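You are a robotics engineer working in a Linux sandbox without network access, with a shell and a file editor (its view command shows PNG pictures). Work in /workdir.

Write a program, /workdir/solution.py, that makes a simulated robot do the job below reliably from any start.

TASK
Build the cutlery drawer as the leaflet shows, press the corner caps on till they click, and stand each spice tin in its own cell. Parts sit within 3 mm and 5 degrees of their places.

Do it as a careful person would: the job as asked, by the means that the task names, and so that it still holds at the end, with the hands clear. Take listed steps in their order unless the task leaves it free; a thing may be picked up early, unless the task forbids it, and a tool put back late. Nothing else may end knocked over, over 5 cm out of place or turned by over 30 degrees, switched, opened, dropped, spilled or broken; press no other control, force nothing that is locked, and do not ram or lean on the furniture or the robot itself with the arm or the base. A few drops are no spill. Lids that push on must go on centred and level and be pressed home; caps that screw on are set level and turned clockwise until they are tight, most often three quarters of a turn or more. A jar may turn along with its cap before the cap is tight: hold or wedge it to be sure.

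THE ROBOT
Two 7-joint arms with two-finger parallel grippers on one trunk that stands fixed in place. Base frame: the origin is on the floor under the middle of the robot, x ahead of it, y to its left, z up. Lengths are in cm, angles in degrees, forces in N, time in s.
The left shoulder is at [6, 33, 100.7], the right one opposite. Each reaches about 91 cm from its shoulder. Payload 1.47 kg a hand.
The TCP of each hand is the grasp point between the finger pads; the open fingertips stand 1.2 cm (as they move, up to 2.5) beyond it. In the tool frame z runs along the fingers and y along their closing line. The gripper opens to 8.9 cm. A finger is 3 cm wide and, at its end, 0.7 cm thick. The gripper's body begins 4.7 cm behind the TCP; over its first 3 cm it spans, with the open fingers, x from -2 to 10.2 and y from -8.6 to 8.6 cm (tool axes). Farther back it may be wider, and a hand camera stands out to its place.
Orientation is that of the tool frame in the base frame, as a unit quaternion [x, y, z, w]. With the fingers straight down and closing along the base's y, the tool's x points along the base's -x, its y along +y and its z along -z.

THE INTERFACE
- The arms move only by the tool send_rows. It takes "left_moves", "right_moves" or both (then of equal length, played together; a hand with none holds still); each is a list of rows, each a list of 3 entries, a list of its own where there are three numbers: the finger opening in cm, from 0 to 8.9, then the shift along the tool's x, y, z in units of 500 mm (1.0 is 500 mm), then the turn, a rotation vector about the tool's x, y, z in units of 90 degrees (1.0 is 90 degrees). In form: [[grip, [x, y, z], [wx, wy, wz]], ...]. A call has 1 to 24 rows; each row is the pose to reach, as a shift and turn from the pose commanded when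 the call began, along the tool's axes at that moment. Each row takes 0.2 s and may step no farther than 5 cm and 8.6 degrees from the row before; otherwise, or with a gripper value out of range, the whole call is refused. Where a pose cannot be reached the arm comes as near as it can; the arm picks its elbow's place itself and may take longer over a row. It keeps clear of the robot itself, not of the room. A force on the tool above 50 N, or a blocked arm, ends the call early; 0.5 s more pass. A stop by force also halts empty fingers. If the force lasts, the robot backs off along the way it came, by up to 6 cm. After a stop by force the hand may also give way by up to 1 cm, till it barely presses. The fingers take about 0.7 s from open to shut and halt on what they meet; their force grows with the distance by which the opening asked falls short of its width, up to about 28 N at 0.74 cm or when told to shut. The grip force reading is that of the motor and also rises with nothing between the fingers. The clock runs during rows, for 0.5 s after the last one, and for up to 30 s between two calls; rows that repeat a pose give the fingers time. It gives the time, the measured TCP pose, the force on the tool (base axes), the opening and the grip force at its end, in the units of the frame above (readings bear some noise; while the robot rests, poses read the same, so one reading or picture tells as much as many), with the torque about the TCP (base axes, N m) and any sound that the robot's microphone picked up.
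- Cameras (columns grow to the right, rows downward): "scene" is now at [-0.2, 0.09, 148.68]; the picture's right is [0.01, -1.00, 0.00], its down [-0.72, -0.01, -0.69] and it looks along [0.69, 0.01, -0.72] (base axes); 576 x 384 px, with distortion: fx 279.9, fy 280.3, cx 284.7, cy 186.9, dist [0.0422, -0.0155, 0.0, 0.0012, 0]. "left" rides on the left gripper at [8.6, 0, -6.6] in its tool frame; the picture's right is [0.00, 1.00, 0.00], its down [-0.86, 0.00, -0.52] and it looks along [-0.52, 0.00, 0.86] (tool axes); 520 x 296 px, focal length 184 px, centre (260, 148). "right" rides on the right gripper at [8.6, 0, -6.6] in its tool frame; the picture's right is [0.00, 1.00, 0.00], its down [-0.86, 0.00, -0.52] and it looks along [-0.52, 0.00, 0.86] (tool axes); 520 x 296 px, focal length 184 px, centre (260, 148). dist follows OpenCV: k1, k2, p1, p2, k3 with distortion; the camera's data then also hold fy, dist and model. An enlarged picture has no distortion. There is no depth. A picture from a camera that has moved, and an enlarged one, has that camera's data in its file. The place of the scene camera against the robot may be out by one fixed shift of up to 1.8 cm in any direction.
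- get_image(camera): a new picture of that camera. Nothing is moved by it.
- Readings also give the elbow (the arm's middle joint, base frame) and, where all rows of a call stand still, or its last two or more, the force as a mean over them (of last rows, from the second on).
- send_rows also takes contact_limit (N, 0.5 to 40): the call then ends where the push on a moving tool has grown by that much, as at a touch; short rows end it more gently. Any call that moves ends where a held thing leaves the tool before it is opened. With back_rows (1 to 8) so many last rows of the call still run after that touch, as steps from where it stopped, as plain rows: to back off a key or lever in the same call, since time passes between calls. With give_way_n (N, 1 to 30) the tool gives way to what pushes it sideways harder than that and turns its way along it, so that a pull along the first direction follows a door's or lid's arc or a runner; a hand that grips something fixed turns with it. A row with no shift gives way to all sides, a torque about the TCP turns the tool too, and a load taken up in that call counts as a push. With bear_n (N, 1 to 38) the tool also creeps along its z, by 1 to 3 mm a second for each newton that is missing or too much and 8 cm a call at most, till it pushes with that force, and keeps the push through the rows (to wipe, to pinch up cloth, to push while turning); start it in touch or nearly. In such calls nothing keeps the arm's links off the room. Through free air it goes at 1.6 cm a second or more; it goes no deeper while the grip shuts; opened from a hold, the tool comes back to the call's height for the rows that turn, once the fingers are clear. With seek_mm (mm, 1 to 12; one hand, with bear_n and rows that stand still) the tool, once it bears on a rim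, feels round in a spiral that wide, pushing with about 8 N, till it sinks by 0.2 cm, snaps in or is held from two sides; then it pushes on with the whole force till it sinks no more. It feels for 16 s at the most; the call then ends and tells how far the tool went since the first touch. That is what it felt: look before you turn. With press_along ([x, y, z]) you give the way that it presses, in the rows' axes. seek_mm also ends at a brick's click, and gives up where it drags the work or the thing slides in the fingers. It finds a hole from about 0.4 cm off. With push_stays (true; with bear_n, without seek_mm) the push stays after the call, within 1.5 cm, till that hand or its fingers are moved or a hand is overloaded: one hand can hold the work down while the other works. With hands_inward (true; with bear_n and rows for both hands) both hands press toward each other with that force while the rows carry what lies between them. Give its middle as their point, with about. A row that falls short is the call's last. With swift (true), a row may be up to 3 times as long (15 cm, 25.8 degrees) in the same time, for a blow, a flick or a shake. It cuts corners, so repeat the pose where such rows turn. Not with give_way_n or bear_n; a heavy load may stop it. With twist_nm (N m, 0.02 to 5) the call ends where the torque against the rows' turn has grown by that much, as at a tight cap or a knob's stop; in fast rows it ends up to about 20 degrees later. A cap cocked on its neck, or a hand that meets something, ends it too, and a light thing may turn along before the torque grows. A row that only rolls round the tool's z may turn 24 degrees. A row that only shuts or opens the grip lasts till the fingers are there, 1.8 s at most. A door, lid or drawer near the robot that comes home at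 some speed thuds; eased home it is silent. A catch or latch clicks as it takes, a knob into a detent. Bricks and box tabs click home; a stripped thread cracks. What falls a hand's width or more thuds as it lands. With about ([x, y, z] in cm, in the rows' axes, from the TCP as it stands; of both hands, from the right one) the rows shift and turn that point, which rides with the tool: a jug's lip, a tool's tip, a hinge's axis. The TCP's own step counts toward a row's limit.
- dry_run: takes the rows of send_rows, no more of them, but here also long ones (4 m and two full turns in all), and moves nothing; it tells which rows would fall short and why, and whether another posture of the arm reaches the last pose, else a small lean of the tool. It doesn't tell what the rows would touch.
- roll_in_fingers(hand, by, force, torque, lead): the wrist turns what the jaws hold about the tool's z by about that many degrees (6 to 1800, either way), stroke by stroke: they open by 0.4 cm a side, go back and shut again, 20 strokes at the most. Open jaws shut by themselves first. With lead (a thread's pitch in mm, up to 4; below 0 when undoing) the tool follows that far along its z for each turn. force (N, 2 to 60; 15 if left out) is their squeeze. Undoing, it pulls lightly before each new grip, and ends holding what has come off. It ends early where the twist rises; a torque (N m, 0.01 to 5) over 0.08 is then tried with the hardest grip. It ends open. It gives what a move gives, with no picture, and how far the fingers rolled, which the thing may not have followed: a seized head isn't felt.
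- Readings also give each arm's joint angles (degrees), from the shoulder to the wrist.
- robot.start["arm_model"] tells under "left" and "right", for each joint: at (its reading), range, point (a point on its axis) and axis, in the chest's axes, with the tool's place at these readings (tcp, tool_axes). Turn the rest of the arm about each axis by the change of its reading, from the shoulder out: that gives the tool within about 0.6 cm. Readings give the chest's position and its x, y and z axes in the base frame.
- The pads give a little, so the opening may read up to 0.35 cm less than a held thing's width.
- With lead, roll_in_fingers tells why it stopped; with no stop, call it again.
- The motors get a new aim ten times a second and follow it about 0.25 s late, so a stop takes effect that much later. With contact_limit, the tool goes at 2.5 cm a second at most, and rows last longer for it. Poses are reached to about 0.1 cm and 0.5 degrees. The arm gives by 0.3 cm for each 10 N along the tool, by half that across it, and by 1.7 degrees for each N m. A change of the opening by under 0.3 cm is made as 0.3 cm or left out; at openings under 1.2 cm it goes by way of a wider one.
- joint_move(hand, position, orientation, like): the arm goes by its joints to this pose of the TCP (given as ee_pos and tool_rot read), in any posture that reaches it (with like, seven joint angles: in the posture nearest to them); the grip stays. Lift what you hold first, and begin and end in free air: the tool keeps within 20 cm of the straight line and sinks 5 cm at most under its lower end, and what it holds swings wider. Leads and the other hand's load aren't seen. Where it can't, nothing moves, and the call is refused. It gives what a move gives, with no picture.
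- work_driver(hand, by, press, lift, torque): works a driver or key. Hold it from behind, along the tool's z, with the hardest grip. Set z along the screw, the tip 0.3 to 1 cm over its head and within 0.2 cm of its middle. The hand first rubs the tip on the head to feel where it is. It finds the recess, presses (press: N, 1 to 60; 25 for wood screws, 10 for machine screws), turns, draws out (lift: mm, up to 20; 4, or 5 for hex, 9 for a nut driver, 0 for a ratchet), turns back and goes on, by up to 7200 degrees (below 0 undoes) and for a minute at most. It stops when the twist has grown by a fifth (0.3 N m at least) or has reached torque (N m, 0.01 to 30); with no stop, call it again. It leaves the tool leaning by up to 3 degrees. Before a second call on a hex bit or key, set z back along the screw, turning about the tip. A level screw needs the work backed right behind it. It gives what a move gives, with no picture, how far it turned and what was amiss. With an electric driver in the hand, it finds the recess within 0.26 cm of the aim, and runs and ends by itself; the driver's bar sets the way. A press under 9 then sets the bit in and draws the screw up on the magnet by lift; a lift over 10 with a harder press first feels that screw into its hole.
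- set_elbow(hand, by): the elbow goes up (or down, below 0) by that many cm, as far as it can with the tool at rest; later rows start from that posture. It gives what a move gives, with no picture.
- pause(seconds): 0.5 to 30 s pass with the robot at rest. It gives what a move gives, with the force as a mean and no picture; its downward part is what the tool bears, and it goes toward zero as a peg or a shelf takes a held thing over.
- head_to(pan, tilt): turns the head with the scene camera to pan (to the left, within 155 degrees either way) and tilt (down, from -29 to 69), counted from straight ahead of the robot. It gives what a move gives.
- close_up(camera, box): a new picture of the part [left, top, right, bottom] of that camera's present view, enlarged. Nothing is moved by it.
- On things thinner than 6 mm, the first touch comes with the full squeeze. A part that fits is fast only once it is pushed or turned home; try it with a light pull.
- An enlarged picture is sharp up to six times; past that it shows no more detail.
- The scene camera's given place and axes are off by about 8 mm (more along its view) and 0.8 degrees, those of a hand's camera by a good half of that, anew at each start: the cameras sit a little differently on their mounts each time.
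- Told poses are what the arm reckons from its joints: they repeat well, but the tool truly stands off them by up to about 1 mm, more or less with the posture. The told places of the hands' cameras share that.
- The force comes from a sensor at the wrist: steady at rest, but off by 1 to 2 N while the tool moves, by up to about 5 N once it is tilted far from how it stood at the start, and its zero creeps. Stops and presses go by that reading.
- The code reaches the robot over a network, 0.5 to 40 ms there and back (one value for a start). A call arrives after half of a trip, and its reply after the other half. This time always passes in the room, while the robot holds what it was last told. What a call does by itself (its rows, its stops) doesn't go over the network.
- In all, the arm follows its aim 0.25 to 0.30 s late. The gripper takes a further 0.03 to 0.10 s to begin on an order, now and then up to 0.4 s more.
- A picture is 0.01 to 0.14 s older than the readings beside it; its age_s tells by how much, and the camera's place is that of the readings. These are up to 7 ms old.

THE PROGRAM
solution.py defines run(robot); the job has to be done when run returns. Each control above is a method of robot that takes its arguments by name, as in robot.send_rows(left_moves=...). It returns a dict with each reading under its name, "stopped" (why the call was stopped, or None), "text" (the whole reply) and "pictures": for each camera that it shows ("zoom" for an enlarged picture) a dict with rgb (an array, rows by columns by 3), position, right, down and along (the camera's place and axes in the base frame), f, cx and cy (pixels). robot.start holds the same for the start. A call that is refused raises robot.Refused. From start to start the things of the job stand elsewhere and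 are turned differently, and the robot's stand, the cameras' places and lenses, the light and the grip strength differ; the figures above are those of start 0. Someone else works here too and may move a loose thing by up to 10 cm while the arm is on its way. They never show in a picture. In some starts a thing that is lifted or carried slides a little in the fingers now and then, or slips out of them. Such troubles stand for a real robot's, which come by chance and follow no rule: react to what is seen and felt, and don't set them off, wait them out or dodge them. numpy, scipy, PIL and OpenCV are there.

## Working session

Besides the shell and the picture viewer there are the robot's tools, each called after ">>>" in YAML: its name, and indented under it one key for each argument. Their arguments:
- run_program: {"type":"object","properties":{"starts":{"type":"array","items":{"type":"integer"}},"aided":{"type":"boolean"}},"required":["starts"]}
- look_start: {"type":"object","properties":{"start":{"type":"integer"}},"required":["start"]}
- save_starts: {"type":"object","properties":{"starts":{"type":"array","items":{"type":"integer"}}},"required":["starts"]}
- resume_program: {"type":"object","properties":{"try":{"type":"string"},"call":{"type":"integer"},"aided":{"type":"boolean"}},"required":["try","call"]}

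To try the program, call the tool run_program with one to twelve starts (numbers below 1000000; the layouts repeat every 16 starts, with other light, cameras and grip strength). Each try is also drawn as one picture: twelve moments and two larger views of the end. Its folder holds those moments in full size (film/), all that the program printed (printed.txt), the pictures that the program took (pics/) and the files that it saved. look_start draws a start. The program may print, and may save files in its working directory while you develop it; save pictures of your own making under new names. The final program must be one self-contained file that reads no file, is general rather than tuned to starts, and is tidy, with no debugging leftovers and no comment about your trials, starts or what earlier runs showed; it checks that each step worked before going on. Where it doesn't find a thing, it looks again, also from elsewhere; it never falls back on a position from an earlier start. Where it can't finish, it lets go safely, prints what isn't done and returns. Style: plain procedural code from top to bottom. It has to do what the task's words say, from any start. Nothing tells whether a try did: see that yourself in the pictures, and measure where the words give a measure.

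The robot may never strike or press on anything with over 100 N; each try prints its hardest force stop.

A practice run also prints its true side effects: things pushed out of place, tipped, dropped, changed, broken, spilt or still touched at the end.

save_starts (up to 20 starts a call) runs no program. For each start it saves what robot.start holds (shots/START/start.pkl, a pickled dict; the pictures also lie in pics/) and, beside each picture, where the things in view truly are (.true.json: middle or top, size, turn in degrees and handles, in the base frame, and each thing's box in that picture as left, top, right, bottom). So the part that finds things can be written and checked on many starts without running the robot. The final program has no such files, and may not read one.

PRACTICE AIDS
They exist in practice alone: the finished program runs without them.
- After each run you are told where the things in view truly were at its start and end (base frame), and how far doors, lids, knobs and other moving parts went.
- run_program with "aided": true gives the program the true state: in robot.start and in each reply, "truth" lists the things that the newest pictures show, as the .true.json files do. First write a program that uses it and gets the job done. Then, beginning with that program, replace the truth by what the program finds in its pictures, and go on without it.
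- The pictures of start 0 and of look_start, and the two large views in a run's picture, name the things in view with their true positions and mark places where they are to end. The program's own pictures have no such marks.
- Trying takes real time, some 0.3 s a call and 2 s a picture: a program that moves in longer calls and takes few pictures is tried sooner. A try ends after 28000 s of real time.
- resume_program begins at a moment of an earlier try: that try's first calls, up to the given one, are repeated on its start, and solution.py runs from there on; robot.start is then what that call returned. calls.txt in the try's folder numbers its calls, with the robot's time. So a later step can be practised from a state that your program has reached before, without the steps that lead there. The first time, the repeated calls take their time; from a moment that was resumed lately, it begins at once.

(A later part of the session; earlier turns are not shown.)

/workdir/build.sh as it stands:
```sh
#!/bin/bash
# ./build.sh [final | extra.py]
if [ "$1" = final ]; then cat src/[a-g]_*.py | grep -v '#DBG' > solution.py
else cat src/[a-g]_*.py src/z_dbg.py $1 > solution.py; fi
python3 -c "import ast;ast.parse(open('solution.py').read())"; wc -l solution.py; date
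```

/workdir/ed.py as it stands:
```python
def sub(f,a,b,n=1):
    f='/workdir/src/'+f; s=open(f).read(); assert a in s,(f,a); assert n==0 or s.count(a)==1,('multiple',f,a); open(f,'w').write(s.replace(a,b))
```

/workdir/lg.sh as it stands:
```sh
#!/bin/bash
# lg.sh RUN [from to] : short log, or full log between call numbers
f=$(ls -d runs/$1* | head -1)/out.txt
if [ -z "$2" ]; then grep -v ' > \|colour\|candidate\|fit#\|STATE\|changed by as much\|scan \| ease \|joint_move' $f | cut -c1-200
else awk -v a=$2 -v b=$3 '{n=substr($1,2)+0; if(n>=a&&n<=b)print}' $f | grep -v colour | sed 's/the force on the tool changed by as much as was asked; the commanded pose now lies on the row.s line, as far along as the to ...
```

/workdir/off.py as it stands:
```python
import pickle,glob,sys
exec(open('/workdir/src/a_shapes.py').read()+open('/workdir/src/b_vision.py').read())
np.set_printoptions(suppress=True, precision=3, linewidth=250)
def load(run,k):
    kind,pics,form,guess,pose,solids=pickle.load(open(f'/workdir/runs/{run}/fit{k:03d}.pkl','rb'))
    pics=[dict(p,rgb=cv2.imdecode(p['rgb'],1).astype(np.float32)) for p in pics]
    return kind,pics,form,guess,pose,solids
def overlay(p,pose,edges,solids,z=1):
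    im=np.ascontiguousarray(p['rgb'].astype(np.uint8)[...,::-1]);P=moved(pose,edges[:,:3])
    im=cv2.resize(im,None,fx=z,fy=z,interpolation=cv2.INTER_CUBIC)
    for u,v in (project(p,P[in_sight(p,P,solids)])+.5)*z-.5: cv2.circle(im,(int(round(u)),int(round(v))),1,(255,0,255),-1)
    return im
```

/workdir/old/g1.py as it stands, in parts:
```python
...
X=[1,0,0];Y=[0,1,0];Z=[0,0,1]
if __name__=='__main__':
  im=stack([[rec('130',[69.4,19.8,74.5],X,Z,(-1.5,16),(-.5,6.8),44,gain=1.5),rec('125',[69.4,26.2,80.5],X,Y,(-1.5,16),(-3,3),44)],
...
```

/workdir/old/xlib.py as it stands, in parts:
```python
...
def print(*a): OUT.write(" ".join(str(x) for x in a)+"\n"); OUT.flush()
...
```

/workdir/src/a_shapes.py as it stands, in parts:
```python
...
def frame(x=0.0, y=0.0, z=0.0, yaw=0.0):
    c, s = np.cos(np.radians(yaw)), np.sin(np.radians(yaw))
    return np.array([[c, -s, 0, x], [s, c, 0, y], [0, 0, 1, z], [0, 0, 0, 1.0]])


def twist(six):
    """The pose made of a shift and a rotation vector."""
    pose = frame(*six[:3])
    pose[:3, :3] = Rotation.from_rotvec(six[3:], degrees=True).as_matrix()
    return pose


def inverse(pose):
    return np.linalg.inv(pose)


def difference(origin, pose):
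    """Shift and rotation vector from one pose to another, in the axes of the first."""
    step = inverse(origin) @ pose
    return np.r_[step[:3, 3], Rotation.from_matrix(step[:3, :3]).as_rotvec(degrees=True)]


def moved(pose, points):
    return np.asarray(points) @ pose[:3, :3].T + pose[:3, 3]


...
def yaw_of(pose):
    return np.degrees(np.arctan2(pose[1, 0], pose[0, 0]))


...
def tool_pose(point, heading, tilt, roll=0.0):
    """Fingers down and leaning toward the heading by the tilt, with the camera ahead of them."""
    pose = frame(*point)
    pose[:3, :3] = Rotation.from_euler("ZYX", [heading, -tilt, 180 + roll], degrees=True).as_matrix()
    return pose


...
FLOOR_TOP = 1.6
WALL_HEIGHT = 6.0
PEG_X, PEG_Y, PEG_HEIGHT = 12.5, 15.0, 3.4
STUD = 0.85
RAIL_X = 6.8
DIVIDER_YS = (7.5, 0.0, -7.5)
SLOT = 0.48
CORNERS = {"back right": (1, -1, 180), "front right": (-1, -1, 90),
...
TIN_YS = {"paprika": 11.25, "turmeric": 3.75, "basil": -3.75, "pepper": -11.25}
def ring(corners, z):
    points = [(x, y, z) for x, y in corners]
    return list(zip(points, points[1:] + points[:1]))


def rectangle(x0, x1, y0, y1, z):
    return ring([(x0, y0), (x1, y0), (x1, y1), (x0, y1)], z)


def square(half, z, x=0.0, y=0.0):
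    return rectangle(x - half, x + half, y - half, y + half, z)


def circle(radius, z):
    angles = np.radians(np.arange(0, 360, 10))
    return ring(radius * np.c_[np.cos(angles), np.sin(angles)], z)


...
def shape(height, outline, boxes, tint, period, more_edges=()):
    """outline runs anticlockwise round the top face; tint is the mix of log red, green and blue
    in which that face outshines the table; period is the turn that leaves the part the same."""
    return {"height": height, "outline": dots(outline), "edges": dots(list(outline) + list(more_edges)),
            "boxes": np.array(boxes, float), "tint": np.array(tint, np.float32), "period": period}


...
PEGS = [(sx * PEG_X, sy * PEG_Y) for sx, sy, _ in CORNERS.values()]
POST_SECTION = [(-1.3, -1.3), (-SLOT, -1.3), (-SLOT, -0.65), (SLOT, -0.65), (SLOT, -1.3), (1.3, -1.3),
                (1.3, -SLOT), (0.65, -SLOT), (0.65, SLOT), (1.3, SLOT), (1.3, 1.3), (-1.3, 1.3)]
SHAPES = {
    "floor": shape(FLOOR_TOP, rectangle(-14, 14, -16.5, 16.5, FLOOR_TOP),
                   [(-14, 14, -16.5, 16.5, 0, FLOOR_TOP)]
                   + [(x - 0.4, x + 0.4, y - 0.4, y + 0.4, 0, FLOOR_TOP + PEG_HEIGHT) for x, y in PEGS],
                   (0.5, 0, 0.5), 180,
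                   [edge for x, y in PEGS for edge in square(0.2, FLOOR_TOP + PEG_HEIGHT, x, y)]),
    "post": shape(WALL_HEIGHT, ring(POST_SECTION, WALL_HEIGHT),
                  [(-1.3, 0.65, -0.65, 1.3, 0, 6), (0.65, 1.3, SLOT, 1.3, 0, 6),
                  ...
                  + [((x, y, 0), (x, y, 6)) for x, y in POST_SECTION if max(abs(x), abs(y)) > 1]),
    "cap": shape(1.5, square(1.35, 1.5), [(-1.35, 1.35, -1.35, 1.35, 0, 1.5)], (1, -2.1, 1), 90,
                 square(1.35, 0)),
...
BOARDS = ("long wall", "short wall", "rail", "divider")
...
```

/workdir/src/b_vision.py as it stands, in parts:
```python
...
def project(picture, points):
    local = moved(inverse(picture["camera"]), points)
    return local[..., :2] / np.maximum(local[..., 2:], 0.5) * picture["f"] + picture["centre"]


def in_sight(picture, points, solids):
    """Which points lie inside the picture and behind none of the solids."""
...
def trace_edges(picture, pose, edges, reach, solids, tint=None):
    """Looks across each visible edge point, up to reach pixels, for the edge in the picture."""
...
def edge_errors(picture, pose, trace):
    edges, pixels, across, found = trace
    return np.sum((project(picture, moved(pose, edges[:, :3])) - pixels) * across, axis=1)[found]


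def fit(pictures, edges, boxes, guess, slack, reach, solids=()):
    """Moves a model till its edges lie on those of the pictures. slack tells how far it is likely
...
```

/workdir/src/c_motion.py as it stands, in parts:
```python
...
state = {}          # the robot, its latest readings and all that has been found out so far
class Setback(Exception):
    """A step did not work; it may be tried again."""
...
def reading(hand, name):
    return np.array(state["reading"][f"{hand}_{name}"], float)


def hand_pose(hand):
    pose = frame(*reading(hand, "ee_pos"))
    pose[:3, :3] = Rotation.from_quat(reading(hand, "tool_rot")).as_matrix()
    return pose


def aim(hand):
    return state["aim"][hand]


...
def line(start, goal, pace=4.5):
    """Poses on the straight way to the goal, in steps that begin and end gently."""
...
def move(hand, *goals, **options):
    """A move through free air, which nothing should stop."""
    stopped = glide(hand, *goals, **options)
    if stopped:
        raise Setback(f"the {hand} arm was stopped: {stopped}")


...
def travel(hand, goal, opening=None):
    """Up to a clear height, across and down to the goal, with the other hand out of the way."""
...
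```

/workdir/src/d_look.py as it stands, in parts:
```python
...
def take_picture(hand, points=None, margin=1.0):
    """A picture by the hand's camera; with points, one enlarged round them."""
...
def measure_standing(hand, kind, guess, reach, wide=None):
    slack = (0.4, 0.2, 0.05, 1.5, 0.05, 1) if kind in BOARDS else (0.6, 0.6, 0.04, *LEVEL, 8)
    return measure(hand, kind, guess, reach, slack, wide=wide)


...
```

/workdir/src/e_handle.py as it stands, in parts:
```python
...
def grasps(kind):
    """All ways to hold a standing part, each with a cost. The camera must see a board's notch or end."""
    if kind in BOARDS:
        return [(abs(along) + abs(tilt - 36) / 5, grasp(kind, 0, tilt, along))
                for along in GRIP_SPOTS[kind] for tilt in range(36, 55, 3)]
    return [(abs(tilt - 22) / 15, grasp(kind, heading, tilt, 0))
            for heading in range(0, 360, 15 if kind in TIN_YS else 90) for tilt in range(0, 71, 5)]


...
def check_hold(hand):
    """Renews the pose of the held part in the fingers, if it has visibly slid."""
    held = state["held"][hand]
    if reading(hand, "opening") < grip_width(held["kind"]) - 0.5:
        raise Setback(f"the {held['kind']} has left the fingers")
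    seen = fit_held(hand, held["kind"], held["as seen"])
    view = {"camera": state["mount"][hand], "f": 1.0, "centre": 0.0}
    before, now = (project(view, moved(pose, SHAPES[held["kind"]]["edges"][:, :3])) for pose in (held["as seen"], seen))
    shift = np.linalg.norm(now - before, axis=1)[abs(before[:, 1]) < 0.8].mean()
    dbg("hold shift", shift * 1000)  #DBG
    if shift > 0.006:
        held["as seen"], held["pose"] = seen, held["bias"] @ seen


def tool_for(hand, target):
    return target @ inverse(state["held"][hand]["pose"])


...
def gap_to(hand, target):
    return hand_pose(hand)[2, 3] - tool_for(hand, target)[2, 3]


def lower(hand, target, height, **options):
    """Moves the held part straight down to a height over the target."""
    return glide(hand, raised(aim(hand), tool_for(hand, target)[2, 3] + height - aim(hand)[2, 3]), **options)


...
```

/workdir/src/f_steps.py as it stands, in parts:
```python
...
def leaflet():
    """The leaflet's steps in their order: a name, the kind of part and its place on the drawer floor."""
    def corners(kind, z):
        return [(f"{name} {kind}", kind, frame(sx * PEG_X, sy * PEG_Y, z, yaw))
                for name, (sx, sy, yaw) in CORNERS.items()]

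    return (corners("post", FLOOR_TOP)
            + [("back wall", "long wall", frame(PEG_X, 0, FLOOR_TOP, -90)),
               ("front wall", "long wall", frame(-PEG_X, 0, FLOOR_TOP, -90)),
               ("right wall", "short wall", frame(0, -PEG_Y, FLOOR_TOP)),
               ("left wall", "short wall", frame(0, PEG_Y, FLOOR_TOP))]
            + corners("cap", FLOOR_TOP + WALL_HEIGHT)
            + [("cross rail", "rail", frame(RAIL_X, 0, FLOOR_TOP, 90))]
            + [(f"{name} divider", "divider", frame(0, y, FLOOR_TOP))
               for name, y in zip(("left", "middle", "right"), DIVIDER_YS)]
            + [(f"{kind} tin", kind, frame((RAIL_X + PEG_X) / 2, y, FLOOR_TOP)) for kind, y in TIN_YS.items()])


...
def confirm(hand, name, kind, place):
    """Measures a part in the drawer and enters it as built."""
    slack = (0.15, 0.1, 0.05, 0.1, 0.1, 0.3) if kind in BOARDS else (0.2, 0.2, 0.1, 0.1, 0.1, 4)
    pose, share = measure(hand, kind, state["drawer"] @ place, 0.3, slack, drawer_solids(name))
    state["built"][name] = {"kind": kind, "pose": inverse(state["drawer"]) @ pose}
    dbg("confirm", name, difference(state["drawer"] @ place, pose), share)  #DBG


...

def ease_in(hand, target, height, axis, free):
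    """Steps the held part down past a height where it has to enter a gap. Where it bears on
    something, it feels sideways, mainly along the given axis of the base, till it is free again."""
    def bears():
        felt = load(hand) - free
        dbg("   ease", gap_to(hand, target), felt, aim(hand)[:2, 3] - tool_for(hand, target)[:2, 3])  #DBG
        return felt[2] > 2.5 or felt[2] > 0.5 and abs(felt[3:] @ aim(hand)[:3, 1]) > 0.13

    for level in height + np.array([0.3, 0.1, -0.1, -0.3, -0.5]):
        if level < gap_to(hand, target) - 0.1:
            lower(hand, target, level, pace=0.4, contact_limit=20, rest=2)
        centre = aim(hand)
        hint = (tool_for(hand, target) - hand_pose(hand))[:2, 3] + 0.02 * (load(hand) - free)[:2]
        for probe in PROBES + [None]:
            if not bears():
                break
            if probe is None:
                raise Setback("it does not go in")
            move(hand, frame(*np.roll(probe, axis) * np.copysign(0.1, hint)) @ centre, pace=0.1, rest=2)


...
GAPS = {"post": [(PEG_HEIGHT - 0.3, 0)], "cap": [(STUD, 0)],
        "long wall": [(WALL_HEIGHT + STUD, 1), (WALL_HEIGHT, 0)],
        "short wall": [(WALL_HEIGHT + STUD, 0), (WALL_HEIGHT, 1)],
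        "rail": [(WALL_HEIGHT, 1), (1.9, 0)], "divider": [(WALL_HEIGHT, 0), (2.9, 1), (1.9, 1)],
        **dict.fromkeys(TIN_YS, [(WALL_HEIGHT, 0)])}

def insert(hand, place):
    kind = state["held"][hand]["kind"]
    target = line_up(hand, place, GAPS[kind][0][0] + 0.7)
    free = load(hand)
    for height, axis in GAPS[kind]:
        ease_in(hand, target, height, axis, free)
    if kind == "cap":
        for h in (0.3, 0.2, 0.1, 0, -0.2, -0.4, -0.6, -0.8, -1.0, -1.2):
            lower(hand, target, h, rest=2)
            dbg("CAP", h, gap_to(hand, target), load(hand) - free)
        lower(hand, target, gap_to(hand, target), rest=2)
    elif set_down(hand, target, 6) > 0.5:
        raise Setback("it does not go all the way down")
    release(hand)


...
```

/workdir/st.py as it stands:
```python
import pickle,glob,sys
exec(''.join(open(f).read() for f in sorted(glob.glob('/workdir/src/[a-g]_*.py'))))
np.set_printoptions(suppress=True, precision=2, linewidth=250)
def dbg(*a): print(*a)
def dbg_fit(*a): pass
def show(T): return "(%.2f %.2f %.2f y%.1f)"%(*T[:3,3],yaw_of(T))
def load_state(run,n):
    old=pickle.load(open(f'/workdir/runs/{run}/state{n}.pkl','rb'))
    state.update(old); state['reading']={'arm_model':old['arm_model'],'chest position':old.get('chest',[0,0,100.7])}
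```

```bash
cd /workdir; ./lg.sh 014 246 268 | grep -v ' > '; ./lg.sh 014 283 345 | grep -v ' > ' ; ./lg.sh 014 293 304 | grep ' > '
```

```text
[248 313s] fit#2 held long wall (69.38 20.11 74.23 y0.2) d [-0.06 0.01 0. -0. -0. 0.03] 0.95 []
[248 313s] picked long wall 0.79 28.3
[252 321s] fit#3 held long wall (76.83 0.37 86.03 y-81.4) d [ 0.12 -0.01 -0. 0. 0. 0.04] 0.88 []
[252 321s] hold shift 10.21
[254 321s] fit#4 drawer (64.46 -1.51 73.95 y8.6) d [-0.09 -0.04 0.03 -0. 0. -0.07] 0.88 []
[257 324s] lined up [-0.01 0.01 -0.07 0.12 0.1 0.04]
[258 325s] ease 7.09 [ 0.1 0.2 -0.2 -0.02 0. -0.02] [0.08 0.03]
[259 326s] ease 6.91 [ 0.1 0.1 -0.1 -0.01 0.01 -0.02] [0.08 0.03]
[260 327s] ease 6.74 [ 0. 0.1 -0.2 -0.03 -0.01 -0.01] [0.08 0.03]
[261 329s] ease 6.53 [ 0.2 0.1 -0.3 -0.02 0.02 -0.02] [0.08 0.03]
[262 330s] ease 6.29 [ 0.1 0.1 -0.2 -0.02 0.01 -0.01] [0.08 0.03]
[262 330s] ease 6.29 [ 0.1 0.1 -0.2 -0.02 0.01 -0.01] [0.08 0.03]
[263 331s] ease 6.13 [ 0.1 0.1 -0.1 -0.01 0.01 -0.01] [0.08 0.03]
[264 332s] ease 5.87 [ 0.3 0. -0.1 -0.01 0.02 -0.02] [0.08 0.03]
[265 333s] ease 5.71 [ 0.1 0. -0.1 -0.01 0. -0.01] [0.08 0.03]
[266 334s] ease 5.54 [ 0.1 0.1 0. 0. 0.01 -0.01] [0.08 0.03]
[268 341s] ! send_rows ["stopped in row 11 (left hand): TOUCH"]
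[268 341s] set_down -0.08 [ 0.5 -0.2 0.4]
[285 358s] fit#7 held long wall (69.54 24.20 74.21 y-0.2) d [ 0.05 0.01 0. -0. 0. -0.04] 0.89 []
[285 358s] picked long wall 0.79 27.6
[289 365s] fit#8 held long wall (52.03 -3.46 86.10 y-81.3) d [-0.02 -0.01 -0. 0. 0. -0.04] 0.86 []
[289 365s] hold shift 1.60
[291 365s] fit#9 drawer (64.46 -1.52 73.85 y9.1) d [ 0. -0.01 -0.06 0. 0. 0.46] 0.87 []
[293 367s] lined up [ 0.02 -0.08 -0.01 -0.02 0.09 0.11]
[294 369s] ease 7.18 [ 0.1 -0.2 0.2 0.04 0.02 0. ] [-0.03 -0.04]
[295 370s] ease 7.00 [ 0.2 0.1 0.2 0. 0.03 -0.02] [-0.03 -0.04]
[296 371s] ease 6.76 [ 0.3 0. 0. -0.01 0.04 -0.04] [-0.03 -0.04]
[297 372s] ease 6.56 [ 0.3 0.2 0.3 0.01 0.04 -0.04] [-0.03 -0.04]
[298 374s] ease 6.34 [ 0.1 0.3 0.2 0. 0.02 -0.02] [-0.03 -0.04]
[298 374s] ease 6.34 [ 0.1 0.3 0.2 0. 0.02 -0.02] [-0.03 -0.04]
[299 375s] ease 6.20 [ 0.2 0.8 3.7 0.03 0.05 -0.03] [-0.03 -0.04]
[300 376s] ease 6.20 [-0.9 1.2 4.4 -0.03 0.1 -0.03] [ 0.07 -0.04]
[301 378s] ease 6.21 [ 0.6 0.1 3.9 0.08 0.04 -0.03] [-0.13 -0.04]
[302 380s] ease 6.21 [-0.1 1.9 4.8 0.07 0.08 -0.05] [-0.03 -0.14]
[303 381s] ease 6.21 [ 0.4 0.3 4.4 0.08 0.06 -0.03] [-0.03 0.06]
[304 383s] ease 6.18 [-1.6 1.4 5.1 0.07 0.13 -0.06] [ 0.17 -0.04]
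[305 385s] ease 6.19 [-1.2 3.9 5.6 0.03 0.06 -0.1 ] [ 0.07 -0.14]
[306 387s] ease 6.20 [ 1.4 0.2 3.7 0.09 -0.01 0.01] [-0.23 -0.04]
[307 388s] ease 6.20 [ 1. 0.1 3.9 0.07 -0.01 0. ] [-0.13 0.06]
[308 390s] ease 6.18 [-1.4 4.6 6. -0.01 0.1 -0.11] [-0.03 -0.24]
[309 392s] ease 6.09 [ 0.2 -0.2 0.1 0.04 0.06 -0.06] [-0.03 0.16]
[310 393s] ease 5.92 [ 0.5 -0.8 2.1 0.24 0.06 -0.05] [-0.03 0.16]
[311 395s] ease 5.92 [-0.3 -0.2 1.5 0.18 0.1 0.02] [0.07 0.16]
[312 397s] ease 5.93 [ 0.4 -0.3 2.2 0.31 0.09 -0.03] [-0.13 0.16]
[313 398s] ease 5.90 [ 0.2 -0.4 0.7 0.1 0.03 -0.01] [-0.03 0.06]
[314 399s] ease 5.70 [ 0.3 -0.9 2. 0.23 0.05 -0.02] [-0.03 0.06]
[315 401s] ease 5.69 [-0.2 0.2 1.2 0.13 0.1 0. ] [0.07 0.06]
[316 403s] ease 5.71 [ 0.6 -0.3 1.2 0.18 0.06 -0.04] [-0.13 0.06]
[317 404s] ease 5.71 [ 0.2 -0.1 1.1 0.14 0.1 -0.02] [-0.03 -0.04]
[318 406s] ease 5.70 [ 0.2 -0.3 0.9 0.12 0.03 -0.02] [-0.03 0.16]
[319 407s] ease 5.52 [ 0.4 -1.8 2.1 0.19 0.08 -0.02] [-0.03 0.16]
[320 409s] ease 5.49 [-0.6 -0.7 1.5 0.21 0.1 0.02] [0.07 0.16]
[321 410s] ease 5.52 [ 0.6 -1. 2. 0.22 0.03 -0.03] [-0.13 0.16]
[322 412s] ease 5.48 [ 0.6 0. 1. 0.13 0.13 -0.04] [-0.03 0.06]
[323 414s] ease 5.52 [ 0.5 -2.7 1.8 0.12 0.06 -0.01] [-0.03 0.26]
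[324 416s] ! send_rows ["stopped in row 10 (left hand): TOUCH"]
[324 416s] set_down 3.35 [ 0.3 -2.4 -0.8]
[324 416s] SETBACK front wall it does not go all the way down
[326 418s] STATE saved front wall
[328 420s] fit#10 held long wall (51.98 -3.80 86.13 y-81.0) d [ 0.21 -0.02 -0. 0. 0. -0.16] 0.58 []
[328 420s] hold shift 18.72
[330 420s] fit#11 drawer (64.43 -1.43 73.85 y8.9) d [-0.02 0.09 -0.07 0. 0. -0.2 ] 0.86 []
[333 423s] lined up [ 0.07 -0.02 -0. -0.13 -0.33 0.13]
[334 424s] ease 7.28 [ 0.3 0.2 0. -0.02 0.03 -0.01] [ 0.13 -0.08]
[335 425s] ease 7.01 [ 0.2 0.1 -0.1 -0.01 0.02 -0.01] [ 0.13 -0.08]
[336 427s] ease 6.88 [ 0.1 0.1 0. -0.01 0.01 0. ] [ 0.13 -0.08]
[337 428s] ease 6.60 [ 0. 0. 0. 0.01 -0.01 0. ] [ 0.13 -0.08]
[338 429s] ease 6.48 [ 0.2 0. 0.1 0.02 0.02 -0.01] [ 0.13 -0.08]
[339 430s] ease 6.36 [ 0.1 0.2 0. -0.01 0.01 -0.01] [ 0.13 -0.08]
[340 431s] ease 6.12 [ 0.1 0.2 -0.1 -0.02 0. 0. ] [ 0.13 -0.08]
[341 432s] ease 5.98 [ 0. 0.6 0. -0.01 0. 0. ] [ 0.13 -0.08]
[342 434s] ease 5.78 [ 0.1 1.3 0.5 -0.05 -0.01 0.03] [ 0.13 -0.08]
[343 435s] ease 5.60 [ 0.1 1.5 0.8 -0.04 0.01 -0.01] [ 0.13 -0.08]
[344 436s] ! send_rows ["stopped in row 6 (left hand): TOUCH"]
[344 436s] set_down 4.35 [-0.2 2.3 0.4]
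[344 436s] SETBACK front wall it does not go all the way down
[293 367s] > left 3 [51.95 -3. 88.86] [-80.78 36.12 -0.02] e [-0.05 0. -0.04] [ 0.12 -0.09 -0.02] 0.79 [0.1, -0.2, -0.8] [0.04, 0.02, -0.01] [-35 44 71 121 -29 22 -34]
[294 369s] > left 5 [51.89 -2.98 88.5 ] [-80.78 36.12 -0.02] e [-0.11 0.02 0. ] [ 0.12 -0.09 -0.02] 0.79 [0.2, -0.4, -0.6] [0.08, 0.04, -0.01] [-35 44 71 122 -30 22 -34]
[295 370s] > left 3 [51.9 -2.99 88.32] [-80.74 36.19 -0.12] e [-0.1 0.01 0.02] [ 0.16 -0.02 -0.12] 0.79 [0.3, -0.1, -0.6] [0.04, 0.05, -0.03] [-35 44 70 122 -30 21 -34]
[296 371s] > left 3 [51.88 -3. 88.08] [-80.78 36.12 -0.02] e [-0.12 0. -0.02] [ 0.12 -0.09 -0.02] 0.79 [0.4, -0.2, -0.8] [0.03, 0.06, -0.05] [-35 44 70 122 -30 21 -34]
[297 372s] > left 3 [51.9 -2.99 87.88] [-80.78 36.12 -0.02] e [-0.1 0.01 -0.02] [ 0.12 -0.09 -0.02] 0.79 [0.4, 0.0, -0.5] [0.05, 0.06, -0.05] [-34 44 70 122 -30 21 -34]
[298 374s] > left 3 [51.92 -2.99 87.66] [-80.78 36.12 -0.02] e [-0.08 0.01 -0.04] [ 0.12 -0.09 -0.02] 0.79 [0.2, 0.1, -0.6] [0.04, 0.04, -0.03] [-34 45 69 122 -30 20 -34]
[299 375s] > left 3 [51.95 -2.94 87.52] [-80.67 36.3 -0.07] e [-0.05 0.06 0.12] [ 0.23 0.08 -0.07] 0.79 [0.3, 0.6, 2.9] [0.07, 0.07, -0.04] [-34 45 69 122 -30 20 -34]
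[300 376s] > left 5 [51.99 -2.93 87.52] [-80.74 36.19 -0.12] e [-0.11 0.07 0.12] [ 0.16 -0.02 -0.12] 0.79 [-0.8, 1.0, 3.6] [0.01, 0.12, -0.04] [-34 45 69 122 -30 20 -34]
[301 378s] > left 6 [51.9 -2.93 87.53] [-80.69 36.1 -0.05] e [0. 0.07 0.13] [ 0.21 -0.12 -0.05] 0.79 [0.7, -0.1, 3.1] [0.12, 0.06, -0.04] [-34 45 69 122 -30 20 -34]
[302 380s] > left 5 [51.91 -2.93 87.53] [-80.75 36.04 -0.11] e [-0.09 0.17 0.13] [ 0.15 -0.18 -0.11] 0.79 [0.0, 1.7, 4.0] [0.11, 0.1, -0.06] [-34 45 69 122 -30 20 -34]
[303 381s] > left 6 [51.9 -2.92 87.53] [-80.75 36.04 -0.11] e [-0.1 -0.02 0.13] [ 0.15 -0.18 -0.11] 0.79 [0.5, 0.1, 3.6] [0.12, 0.08, -0.04] [-34 45 69 122 -30 20 -34]
[304 383s] > left 6 [52.02 -2.89 87.5 ] [-80.72 36.11 -0.21] e [-0.18 0.11 0.1 ] [ 0.19 -0.11 -0.21] 0.79 [-1.5, 1.2, 4.3] [0.11, 0.15, -0.07] [-34 45 69 122 -30 21 -34]
```

```bash
cd /workdir; cat > t2.py <<'E'
from off import *
def resid(run,k,z=3,gain=10):
    kind,pics,form,guess,pose,solids=load(run,k); ims=[]
    for p in pics:
        im=cv2.resize(np.ascontiguousarray(p['rgb'].astype(np.uint8)[...,::-1]),None,fx=z,fy=z,interpolation=cv2.INTER_CUBIC)
        t=trace_edges(p,pose,form['edges'],2.5,[(pose,form['boxes']),*solids]); e=edge_errors(p,pose,t)
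        for q,n,r in zip(project(p,moved(pose,t[0][t[3],:3])),t[2][t[3]],e):
            a=(q+.5)*z-.5; b=a-n*r*gain
            cv2.line(im,tuple(a.round().astype(int)),tuple(b.round().astype(int)),(0,0,255),1); cv2.circle(im,tuple(a.round().astype(int)),1,(255,0,0),-1)
        ims.append(im)
    return ims
if __name__=='__main__':
    cv2.imwrite('m1.png',np.vstack(resid(sys.argv[1],int(sys.argv[2]),2)))
E
cp t2.py res.py; python3 res.py 014_start3 9
```

```text
(no output)
```

View /workdir/m1.png

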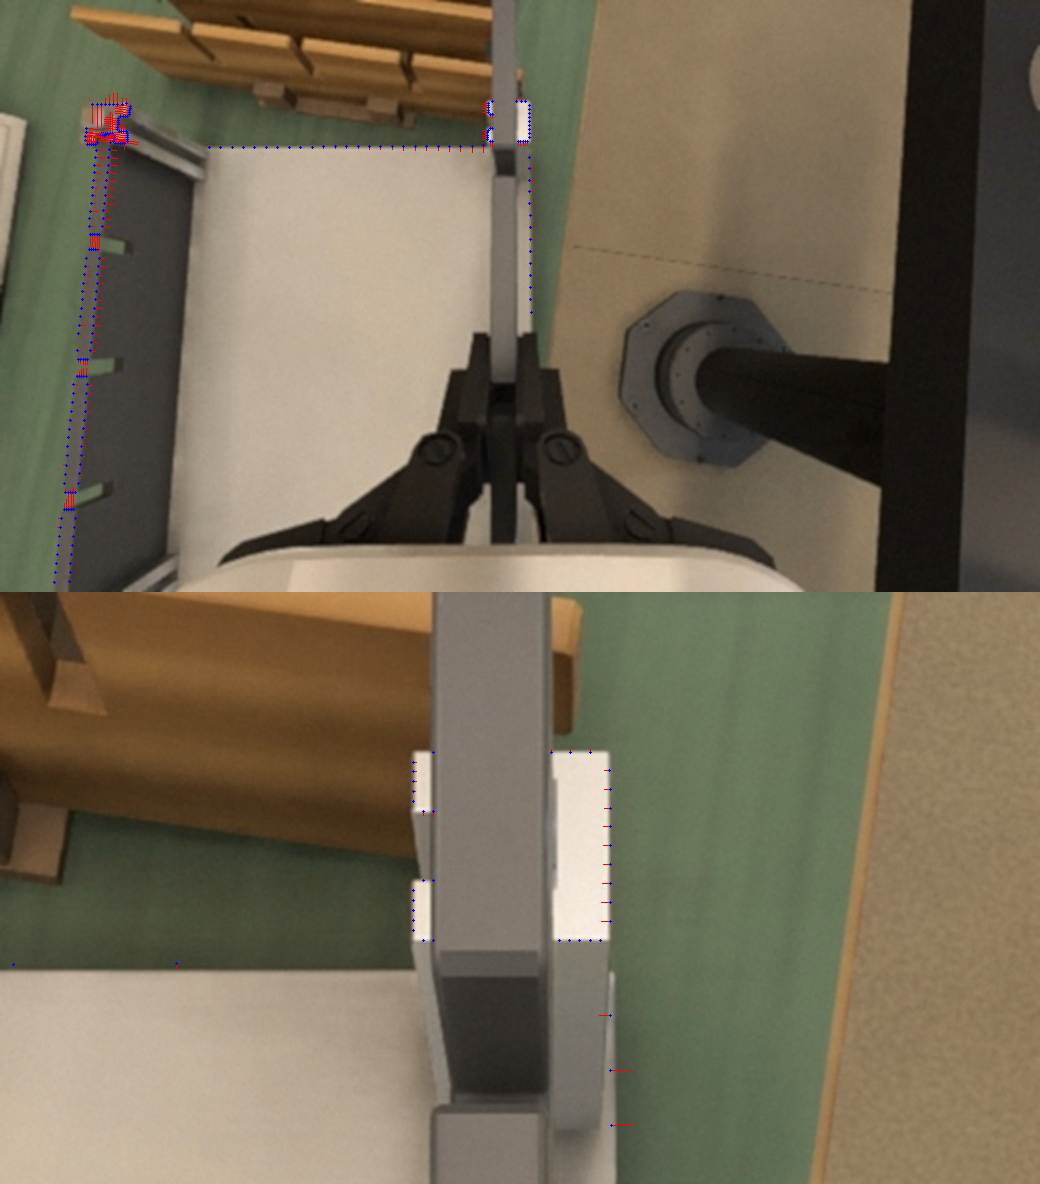

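```bash
cd /workdir; cat > r.py <<'E'
RESUME=("011_start3",238)
def do_step(*a):
    log=[]
    for hand,views in (('left',[(-81,36,64,8,100),(-81,36,54,6,100),(-81,36,74,9,100),(-81,36,64,8,108),(-81,36,64,0,92),(-81,36,52,-3,92),(-81,36,76,1,92),(9,36,57,-2,100),(9,36,60,-16,100),(9,36,55,12,100),(9,36,65,-16,92),(9,36,60,13,92),(9,20,55,-2,100)]),
                       ('right',[(99,36,66,-11,100),(99,36,71,-3,92),(9,36,57,-2,100),(9,36,57,-2,108),(9,36,65,6,92),(9,36,67,-9,92),(9,20,55,-2,100)])):
        for h,t,x,y,z in views:
            travel(hand,tool_pose([x,y,z],h,t),1.5)
            w=take_picture(hand); pics=[w]
            for px,py in PEGS:
                P=moved(state['drawer'],[[px,py,1.6],[px,py,7.6]])
                if in_sight(w,P,[]).any(): pics.append(take_picture(hand,P,3))
            log.append((hand,(h,t,x,y,z),[dict(p,rgb=p['rgb'].astype(np.uint8)) for p in pics],reading(hand,'joint angles')))
    pickle.dump(log,open('log.pkl','wb'))
    raise SystemExit
E
./build.sh r.py
```

```text
1121 solution.py
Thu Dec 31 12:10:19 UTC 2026
```

>>> resume_program:
  try: "011_start3"
  call: 238

```text
start 3: the program ran to its end; ended at 363 s after 112 calls; force stops 0; side effects: none; picture: runs/015_start3/film.png
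truly, at the start (base frame, cm): drawer floor middle [65.8, -1.4, 76.5], turned -87.0 degrees; corner post middle [53.5, 31.8, 77.4], turned -58.0 degrees; corner post middle [65.6, 38.0, 77.4], turned -78.0 degrees; corner post middle [76.9, 36.6, 77.4], turned -112.0 degrees; corner post middle [84.7, 38.4, 77.4], turned -114.0 degrees; long drawer wall middle [69.5, 20.2, 77.4], turned 0.0 degrees; short drawer wall middle [69.5, 28.2, 77.4], turned 0.0 degrees; long drawer wall middle [69.5, 24.2, 77.4], turned 0.0 degrees; short drawer wall middle [69.5, 32.2, 77.4], turned 0.0 degrees; oak cross rail middle [69.5, -22.2, 77.4], turned 0.0 degrees; oak divider middle [69.5, -26.2, 77.4], turned 0.0 degrees; oak divider middle [69.5, -30.2, 77.4], turned 0.0 degrees; oak divider middle [69.5, -34.2, 77.4], turned 0.0 degrees; paprika tin middle [71.5, -44.0, 78.0], turned -89.0 degrees; turmeric tin middle [56.0, -42.8, 78.0], turned -114.0 degrees; basil tin middle [78.5, -40.3, 78.0], turned -109.0 degrees
truly, at the end (base frame, cm): drawer floor middle [64.5, -1.4, 76.5], turned -81.0 degrees; corner post middle [54.4, -18.1, 79.0], turned 9.0 degrees; corner post middle [79.1, -14.4, 79.0], turned 99.0 degrees; corner post middle [50.0, 11.6, 79.0], turned -81.0 degrees; corner post middle [74.6, 15.3, 79.0], turned -171.0 degrees; long drawer wall middle [69.5, 20.2, 77.4], turned 0.0 degrees; short drawer wall middle [69.5, 28.2, 77.4], turned 0.0 degrees; long drawer wall middle [69.5, 24.2, 77.4], turned 0.0 degrees; short drawer wall middle [69.5, 32.2, 77.4], turned 0.0 degrees; oak cross rail middle [69.5, -22.2, 77.4], turned 0.0 degrees; oak divider middle [69.5, -26.2, 77.4], turned 0.0 degrees; oak divider middle [69.5, -30.2, 77.4], turned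 0.0 degrees; oak divider middle [69.5, -34.2, 77.4], turned 0.0 degrees; paprika tin middle [71.5, -44.0, 78.0], turned -89.0 degrees; turmeric tin middle [56.0, -42.8, 78.0], turned -114.0 degrees; basil tin middle [78.5, -40.3, 78.0], turned -109.0 degrees
```

```bash
cd /workdir; cat > t2.py <<'E'
from st import *
load_state('011_start3',238)
log=pickle.load(open('runs/015_start3/log.pkl','rb'))
parts=[('floor',frame())]+[(k,p) for n,k,p in leaflet()[:4]]
def model(parts):
    E=[];B=[]
    for k,p in parts:
        own=SHAPES[k]['outline']; E.append(np.c_[moved(p,own[:,:3]),own[:,3:]@p[:3,:3].T])
    return np.vstack(E)
boxes=np.array([(x-1.3,x+1.3,y-1.3,y+1.3,1.6,7.6) for x,y in PEGS]+[(x-.6,x+.6,y-.6,y+.6,7.6,8.45) for x,y in PEGS])
for hand,v,pics,j in log:
    pics=[dict(p,rgb=p['rgb'].astype(np.float32)) for p in pics]
    out=[]
    for E,ps in ((model(parts),pics),(model(parts[:1]),pics)):
        pose,share=fit(ps,E,boxes,state['drawer'],(.3,.3,.3,.5,.5,1),.4)
        out.append(str(difference(frame(64.5,-1.45,74,8.6),pose))+' %.2f'%share)
    print(hand[0],v,len(pics),*out)
E
python3 t2.py
```

```text
l (-81, 36, 64, 8, 100) 5 [-0.01 -0.03  0.07 -0.07  0.29  0.  ] 0.90 [-0.02  0.   -0.09 -0.11  0.07  0.07] 1.00
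l (-81, 36, 54, 6, 100) 4 [ 0.   -0.04  0.12  0.11  0.14  0.13] 0.94 [-0.01 -0.   -0.07 -0.08  0.04  0.07] 1.00
l (-81, 36, 74, 9, 100) 5 [-0.03 -0.02  0.08 -0.05  0.09  0.01] 0.90 [-0.02  0.   -0.09 -0.05  0.11  0.06] 0.99
l (-81, 36, 64, 8, 108) 5 [-0.02 -0.04  0.04 -0.07  0.34  0.  ] 0.91 [-0.02 -0.01 -0.11 -0.15  0.08  0.05] 1.00
l (-81, 36, 64, 0, 92) 3 [-0.08 -0.02  0.1   0.16 -0.14  0.29] 0.90 [-0.03  0.01 -0.06  0.08  0.09  0.06] 1.00
l (-81, 36, 52, -3, 92) 4 [-0.04 -0.04 -0.05 -0.34  0.01  0.24] 0.86 [-0.05  0.03 -0.14 -0.01 -0.06  0.14] 1.00
l (-81, 36, 76, 1, 92) 4 [-0.08 -0.1  -0.1  -0.43  0.35 -0.06] 0.90 [-0.05  0.03 -0.11 -0.13  0.08  0.07] 0.99
l (9, 36, 57, -2, 100) 5 [-0.02  0.01  0.03  0.11  0.22  0.03] 0.90 [-0.04  0.04 -0.15 -0.07  0.08  0.02] 1.00
l (9, 36, 60, -16, 100) 4 [-0.05  0.08 -0.02 -0.01  0.03 -0.05] 0.92 [-0.07  0.05 -0.18 -0.03  0.01  0.  ] 0.99
l (9, 36, 55, 12, 100) 5 [ 0.03  0.02  0.05 -0.    0.25  0.01] 0.90 [ 0.02  0.06 -0.13 -0.09  0.03  0.04] 1.00
l (9, 36, 65, -16, 92) 5 [-0.08  0.08  0.02  0.02  0.04 -0.04] 0.82 [-0.09  0.07 -0.17 -0.02  0.   -0.  ] 1.00
l (9, 36, 60, 13, 92) 5 [-0.    0.01  0.05 -0.08  0.12 -0.04] 0.82 [-0.01  0.04 -0.13 -0.14  0.03  0.03] 0.99
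l (9, 20, 55, -2, 100) 5 [-0.02  0.02  0.    0.04  0.32  0.01] 0.89 [-0.04  0.06 -0.16 -0.06  0.1   0.05] 1.00
r (99, 36, 66, -11, 100) 5 [0.01 0.09 0.12 0.16 0.01 0.08] 0.90 [-0.    0.12 -0.06 -0.02 -0.1   0.07] 1.00
r (99, 36, 71, -3, 92) 3 [ 0.08  0.12  0.11 -0.07  0.27  0.26] 0.94 [ 0.02  0.11 -0.04 -0.08 -0.08  0.07] 0.99
r (9, 36, 57, -2, 100) 5 [0.04 0.11 0.1  0.04 0.16 0.08] 0.93 [ 0.02  0.14 -0.09 -0.08  0.04  0.08] 0.99
r (9, 36, 57, -2, 108) 5 [0.04 0.11 0.11 0.12 0.22 0.08] 0.92 [ 0.04  0.13 -0.07 -0.1  -0.01  0.07] 1.00
r (9, 36, 65, 6, 92) 4 [ 0.14  0.16 -0.02 -0.47 -0.42 -0.18] 0.89 [ 0.07  0.12 -0.07 -0.08 -0.03  0.09] 1.00
r (9, 36, 67, -9, 92) 4 [ 0.09  0.09 -0.03  0.37 -0.42  0.2 ] 0.86 [ 0.02  0.11 -0.08  0.08  0.03  0.13] 1.00
r (9, 20, 55, -2, 100) 5 [ 0.02  0.14  0.06 -0.18  0.4   0.13] 0.85 [ 0.04  0.15 -0.07 -0.04  0.    0.09] 1.00
```

```bash
cd /workdir; cat > t3.py <<'E'
from st import *
load_state('011_start3',238)
log=pickle.load(open('runs/015_start3/log.pkl','rb'))
places=[p for n,k,p in leaflet()[:4]]
names='inset drop shoulder stud studhalf half slot groove'.split()
q0=np.array([0,0,6.1,6.85,.46,1.3,.48,.65]+[0]*8)
def dots2(segs,n):
    rows=[]
    for a,b in np.array(segs,float):
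        rows+=[np.r_[a+(b-a)*(k+1)/(n+1),(b-a)/np.linalg.norm(b-a)] for k in range(n)]
    return np.array(rows)
def model(q):
    i,d,sh,st,s2,h,S,g=q[:8]
    sec=[(-h,-h),(-S,-h),(-S,-g),(S,-g),(S,-h),(h,-h),(h,-S),(g,-S),(g,S),(h,S),(h,h),(-h,h)]
    own=dots2(ring(sec,sh)+square(s2,st)+ring(sec,0),3)
    E=[dots2(rectangle(-14+i,14-i,-16.5+i,16.5-i,1.6-d),60)]
    for k,p in enumerate(places):
        p=frame(*q[8+2*k:10+2*k])@p; E.append(np.c_[moved(p,own[:,:3]),own[:,3:]@p[:3,:3].T])
    return np.vstack(E)
V=[[dict(p,rgb=p['rgb'].astype(np.float32)) for p in l[2][1:]] for l in log if len(l[2])==5]
hands=[l[0] for l in log if len(l[2])==5]
D=frame(64.5,-1.45,74,8.65); x=np.r_[q0,np.zeros(6*len(V))]
pb=SHAPES['post']['boxes']
for reach in (5,3,2,2):
    E=model(x[:16]); T=[]
    for k,pics in enumerate(V):
        pose=D@twist(x[16+6*k:22+6*k])
        for p in pics:
            sol=[(pose@pl,pb*[.93,.93,.93,.93,1,.98]) for pl in places]
            idx=np.nonzero(in_sight(p,moved(pose,E[:,:3]),sol))[0]
            t=trace_edges(p,pose,E[idx],reach,[]); T.append((k,p,idx[t[3]],t[1][t[3]],t[2][t[3]]))
    def res(x):
        E=model(x[:16]); P=[D@twist(x[16+6*k:22+6*k]) for k in range(len(V))]
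        o=x[8:16].reshape(4,2)
        return np.concatenate([np.sum((project(p,moved(P[k],E[i,:3]))-px)*n,1) for k,p,i,px,n in T]+[x[8:16]*5, x[:2]*2])
    r=least_squares(res,x,loss='cauchy',f_scale=reach/5,max_nfev=12); x=r.x
    print({n:round(float(v),3) for n,v in zip(names,x)},x[8:16],np.median(abs(r.fun)).round(2))
print(x[16:].reshape(-1,6))
E
time python3 t3.py
```

```text
{'inset': 0.036, 'drop': 0.066, 'shoulder': 6.142, 'stud': 6.871, 'studhalf': 0.455, 'half': 1.281, 'slot': 0.468, 'groove': 0.677} [-0.05  0.03  0.07 -0.01  0.07 -0.04 -0.02 -0.07] 0.22
{'inset': 0.031, 'drop': 0.06, 'shoulder': 6.154, 'stud': 6.88, 'studhalf': 0.453, 'half': 1.28, 'slot': 0.467, 'groove': 0.681} [-0.05  0.03  0.06 -0.01  0.07 -0.03 -0.01 -0.07] 0.18
{'inset': 0.03, 'drop': 0.057, 'shoulder': 6.156, 'stud': 6.882, 'studhalf': 0.452, 'half': 1.28, 'slot': 0.467, 'groove': 0.681} [-0.05  0.03  0.06 -0.01  0.07 -0.03 -0.01 -0.07] 0.16
{'inset': 0.031, 'drop': 0.057, 'shoulder': 6.156, 'stud': 6.882, 'studhalf': 0.452, 'half': 1.28, 'slot': 0.467, 'groove': 0.681} [-0.05  0.03  0.06 -0.01  0.07 -0.03 -0.01 -0.07] 0.17
[[-0.02  0.01  0.02 -0.1   0.09  0.01]
 [-0.01  0.01  0.02 -0.08  0.07  0.01]
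 [-0.02  0.    0.02 -0.14  0.07 -0.01]
 [-0.05  0.03 -0.04 -0.03  0.02 -0.03]
 [ 0.01  0.08 -0.01 -0.03 -0.01 -0.  ]
 [-0.09  0.03 -0.06 -0.03  0.01 -0.03]
 [-0.02  0.06 -0.01 -0.05 -0.02 -0.01]
 [-0.05  0.06 -0.05 -0.04  0.03 -0.  ]
 [-0.    0.09  0.07  0.01 -0.12  0.02]
 [ 0.01  0.14  0.03 -0.06 -0.02  0.04]
 [ 0.02  0.13  0.06 -0.06 -0.05  0.03]
 [ 0.02  0.16  0.05 -0.04 -0.03  0.05]]
real	0m18.469s
user	0m22.212s
sys	0m0.206s
```

```bash
cd /workdir
python3 - <<'E'
from ed import sub
s=open('src/a_shapes.py').read()
a=s.index('POST_SECTION ='); b=s.index('SHAPES = {')
s=s[:a]+'''POST_SECTION = [(-POST, -POST), (-SLOT, -POST), (-SLOT, -GROOVE), (SLOT, -GROOVE), (SLOT, -POST), (POST, -POST),
                (POST, -SLOT), (GROOVE, -SLOT), (GROOVE, SLOT), (POST, SLOT), (POST, POST), (-POST, POST)]
'''+s[b:]
a=s.index('    "post": shape('); b=s.index('    "cap": shape')
s=s[:a]+'''    "post": shape(POST_HEIGHT, ring(POST_SECTION, POST_HEIGHT),
                  [(*plan, 0, POST_HEIGHT) for plan in ((-POST, GROOVE, -GROOVE, POST), (GROOVE, POST, SLOT, POST),
                                                        (-POST, -SLOT, -POST, -GROOVE), (SLOT, POST, -POST, -SLOT))]
                  + [(-0.58, 0.58, -0.58, 0.58, 0, STUD_TOP - 0.3), (-0.45, 0.45, -0.45, 0.45, 0, STUD_TOP)],
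                  (1, -1, 1), 360, square(0.45, STUD_TOP) + ring(POST_SECTION, 0)
                  + [((x, y, 0), (x, y, POST_HEIGHT)) for x, y in POST_SECTION if POST in (abs(x), abs(y))]),
'''+s[b:]
s=s.replace('STUD = 0.85\n','POST, GROOVE, POST_HEIGHT, STUD_TOP = 1.285, 0.68, 6.2, 6.92\n').replace('SLOT = 0.48','SLOT = 0.47')
open('src/a_shapes.py','w').write(s)
s=open('src/f_steps.py').read()
a=s.index('def ease_in('); b=s.index('def insert')
s=s[:a]+'''def ease_down(hand, target, heights):
    """Steps the held part down, finely round the heights at which it has to enter a gap. It yields to
    a push from the side; where it bears on a rim, it is swept to and fro till it drops in."""
    free, kind = load(hand), state["held"][hand]["kind"]
    fine = [height + step for height in heights for step in (0.05, -0.15, -0.35, -0.55)]
    coarse = [level for level in np.arange(0.6, heights[0] + 0.7, 0.6 if kind in BOARDS else 2.0)
              if min(abs(level - np.array(fine))) > 0.25]
    sweeps = 0
    for level in sorted(fine + coarse, reverse=True):
        if level < 0.45:
            return
        lower(hand, target, level, pace=0.6, contact_limit=15, rest=2)
        for attempt in range(4):
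            felt = load(hand) - free
            far_end = felt[3:] @ aim(hand)[:3, 1] * (kind in BOARDS)
            dbg("   ease", gap_to(hand, target), felt[:3] @ target[:3, :3], felt[3:] @ target[:3, :3], (hand_pose(hand) - tool_for(hand, target))[:2, 3] @ target[:2, :2], attempt)  #DBG
            if felt[2] < 2.5 and (felt[2] < 0.5 or abs(far_end) < 0.12):
                break
            sweeps += 1
            if attempt == 3 or sweeps > 3 + 2 * len(heights):
                raise Setback("it does not go in")
            centre = frame(*0.1 * np.sign(felt[:2]) * (abs(felt[:2]) > 0.6 * felt[2])) @ aim(hand)
            away = -np.sign(far_end) if abs(far_end) > 0.03 * felt[2] else (-1) ** sweeps
            loop = np.array([(0.4 * away, 0, 0), (0.6 * away, 1, 0), (0.6 * away, -1, 0), (0, 0, 0)])
            shifts = moved(frame(yaw=yaw_of(centre)), loop * (0.35 + 0.1 * attempt))
            move(hand, *[frame(*shift) @ centre for shift in shifts], pace=0.2, rest=2)
        if abs(felt[:2]).max() > 1.5:
            move(hand, frame(*0.1 * np.sign(felt[:2]) * (abs(felt[:2]) > 1.5)) @ aim(hand))


ENTRY_HEIGHTS = {"post": [PEG_HEIGHT - 0.3], "cap": [STUD_TOP - POST_HEIGHT],
                 "long wall": [POST_HEIGHT], "short wall": [POST_HEIGHT], "rail": [WALL_HEIGHT, 1.9],
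                 "divider": [WALL_HEIGHT, 2.9, 1.9], **dict.fromkeys(TIN_YS, [WALL_HEIGHT])}


'''+s[b:]
s=s.replace('''GAPS[kind][0][0] + 0.7)
    free = load(hand)
    for height, axis in GAPS[kind]:
        ease_in(hand, target, height, axis, free)
''','''ENTRY_HEIGHTS[kind][0] + (1.3 if "wall" in kind else 0.7))
    free = load(hand)
    ease_down(hand, target, ENTRY_HEIGHTS[kind])
''').replace('corners("cap", FLOOR_TOP + WALL_HEIGHT)','corners("cap", FLOOR_TOP + POST_HEIGHT)')
s=s.replace('{"kind": kind, "pose": inverse(state["drawer"]) @ pose}','{"kind": kind, "pose": place}')
open('src/f_steps.py','w').write(s)
sub('e_handle.py','if shift > 0.006:','if shift > (0.014 if held["kind"] in BOARDS else 0.007):')
sub('e_handle.py','[(abs(along) + abs','[(1.5 * abs(along) + abs')
sub('d_look.py','(0.4, 0.2, 0.05, 1.5, 0.05, 1)','(0.4, 0.2, 0.005, 1.5, 0.02, 1)')
E
./build.sh r.py
```

```text
1125 solution.py
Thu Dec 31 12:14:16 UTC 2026
```

```bash
cd /workdir; echo 'RESUME=("011_start3",238)' > r.py; ./build.sh r.py
```

```text
1112 solution.py
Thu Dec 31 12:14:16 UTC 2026
```

>>> resume_program:
  try: "011_start3"
  call: 238

```text
start 3: the program ran to its end; ended at 562 s after 200 calls; force stops 0; side effects: none; picture: runs/016_start3/film.png
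truly, at the start (base frame, cm): drawer floor middle [65.8, -1.4, 76.5], turned -87.0 degrees; corner post middle [53.5, 31.8, 77.4], turned -58.0 degrees; corner post middle [65.6, 38.0, 77.4], turned -78.0 degrees; corner post middle [76.9, 36.6, 77.4], turned -112.0 degrees; corner post middle [84.7, 38.4, 77.4], turned -114.0 degrees; long drawer wall middle [69.5, 20.2, 77.4], turned 0.0 degrees; short drawer wall middle [69.5, 28.2, 77.4], turned 0.0 degrees; long drawer wall middle [69.5, 24.2, 77.4], turned 0.0 degrees; short drawer wall middle [69.5, 32.2, 77.4], turned 0.0 degrees; oak cross rail middle [69.5, -22.2, 77.4], turned 0.0 degrees; oak divider middle [69.5, -26.2, 77.4], turned 0.0 degrees; oak divider middle [69.5, -30.2, 77.4], turned 0.0 degrees; oak divider middle [69.5, -34.2, 77.4], turned 0.0 degrees; paprika tin middle [71.5, -44.0, 78.0], turned -89.0 degrees; turmeric tin middle [56.0, -42.8, 78.0], turned -114.0 degrees; basil tin middle [78.5, -40.3, 78.0], turned -109.0 degrees
truly, at the end (base frame, cm): drawer floor middle [64.5, -1.4, 76.5], turned -81.0 degrees; corner post middle [54.4, -18.1, 79.0], turned 9.0 degrees; corner post middle [79.1, -14.3, 79.0], turned 98.0 degrees; corner post middle [50.0, 11.6, 79.0], turned -82.0 degrees; corner post middle [74.7, 15.3, 79.0], turned -171.0 degrees; long drawer wall middle [52.2, -3.3, 78.6], turned -81.0 degrees; short drawer wall middle [66.7, -16.2, 78.6], turned 9.0 degrees; long drawer wall middle [76.9, 0.5, 78.6], turned -81.0 degrees; short drawer wall middle [62.4, 13.4, 78.6], turned 9.0 degrees; oak cross rail middle [69.5, -22.2, 77.4], turned 0.0 degrees; oak divider middle [69.5, -26.2, 77.4], turned 0.0 degrees; oak divider middle [69.5, -30.2, 77.4], turned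 0.0 degrees; oak divider middle [69.5, -34.2, 77.4], turned 0.0 degrees; paprika tin middle [71.5, -44.0, 78.0], turned -89.0 degrees; turmeric tin middle [56.0, -42.8, 78.0], turned -114.0 degrees; basil tin middle [78.5, -40.3, 78.0], turned -109.0 degrees
back wall: the long wall is not where it was
back right cap: the cap is not where it was
back right cap: the cap is not where it was
back right cap: the cap is not where it was
```

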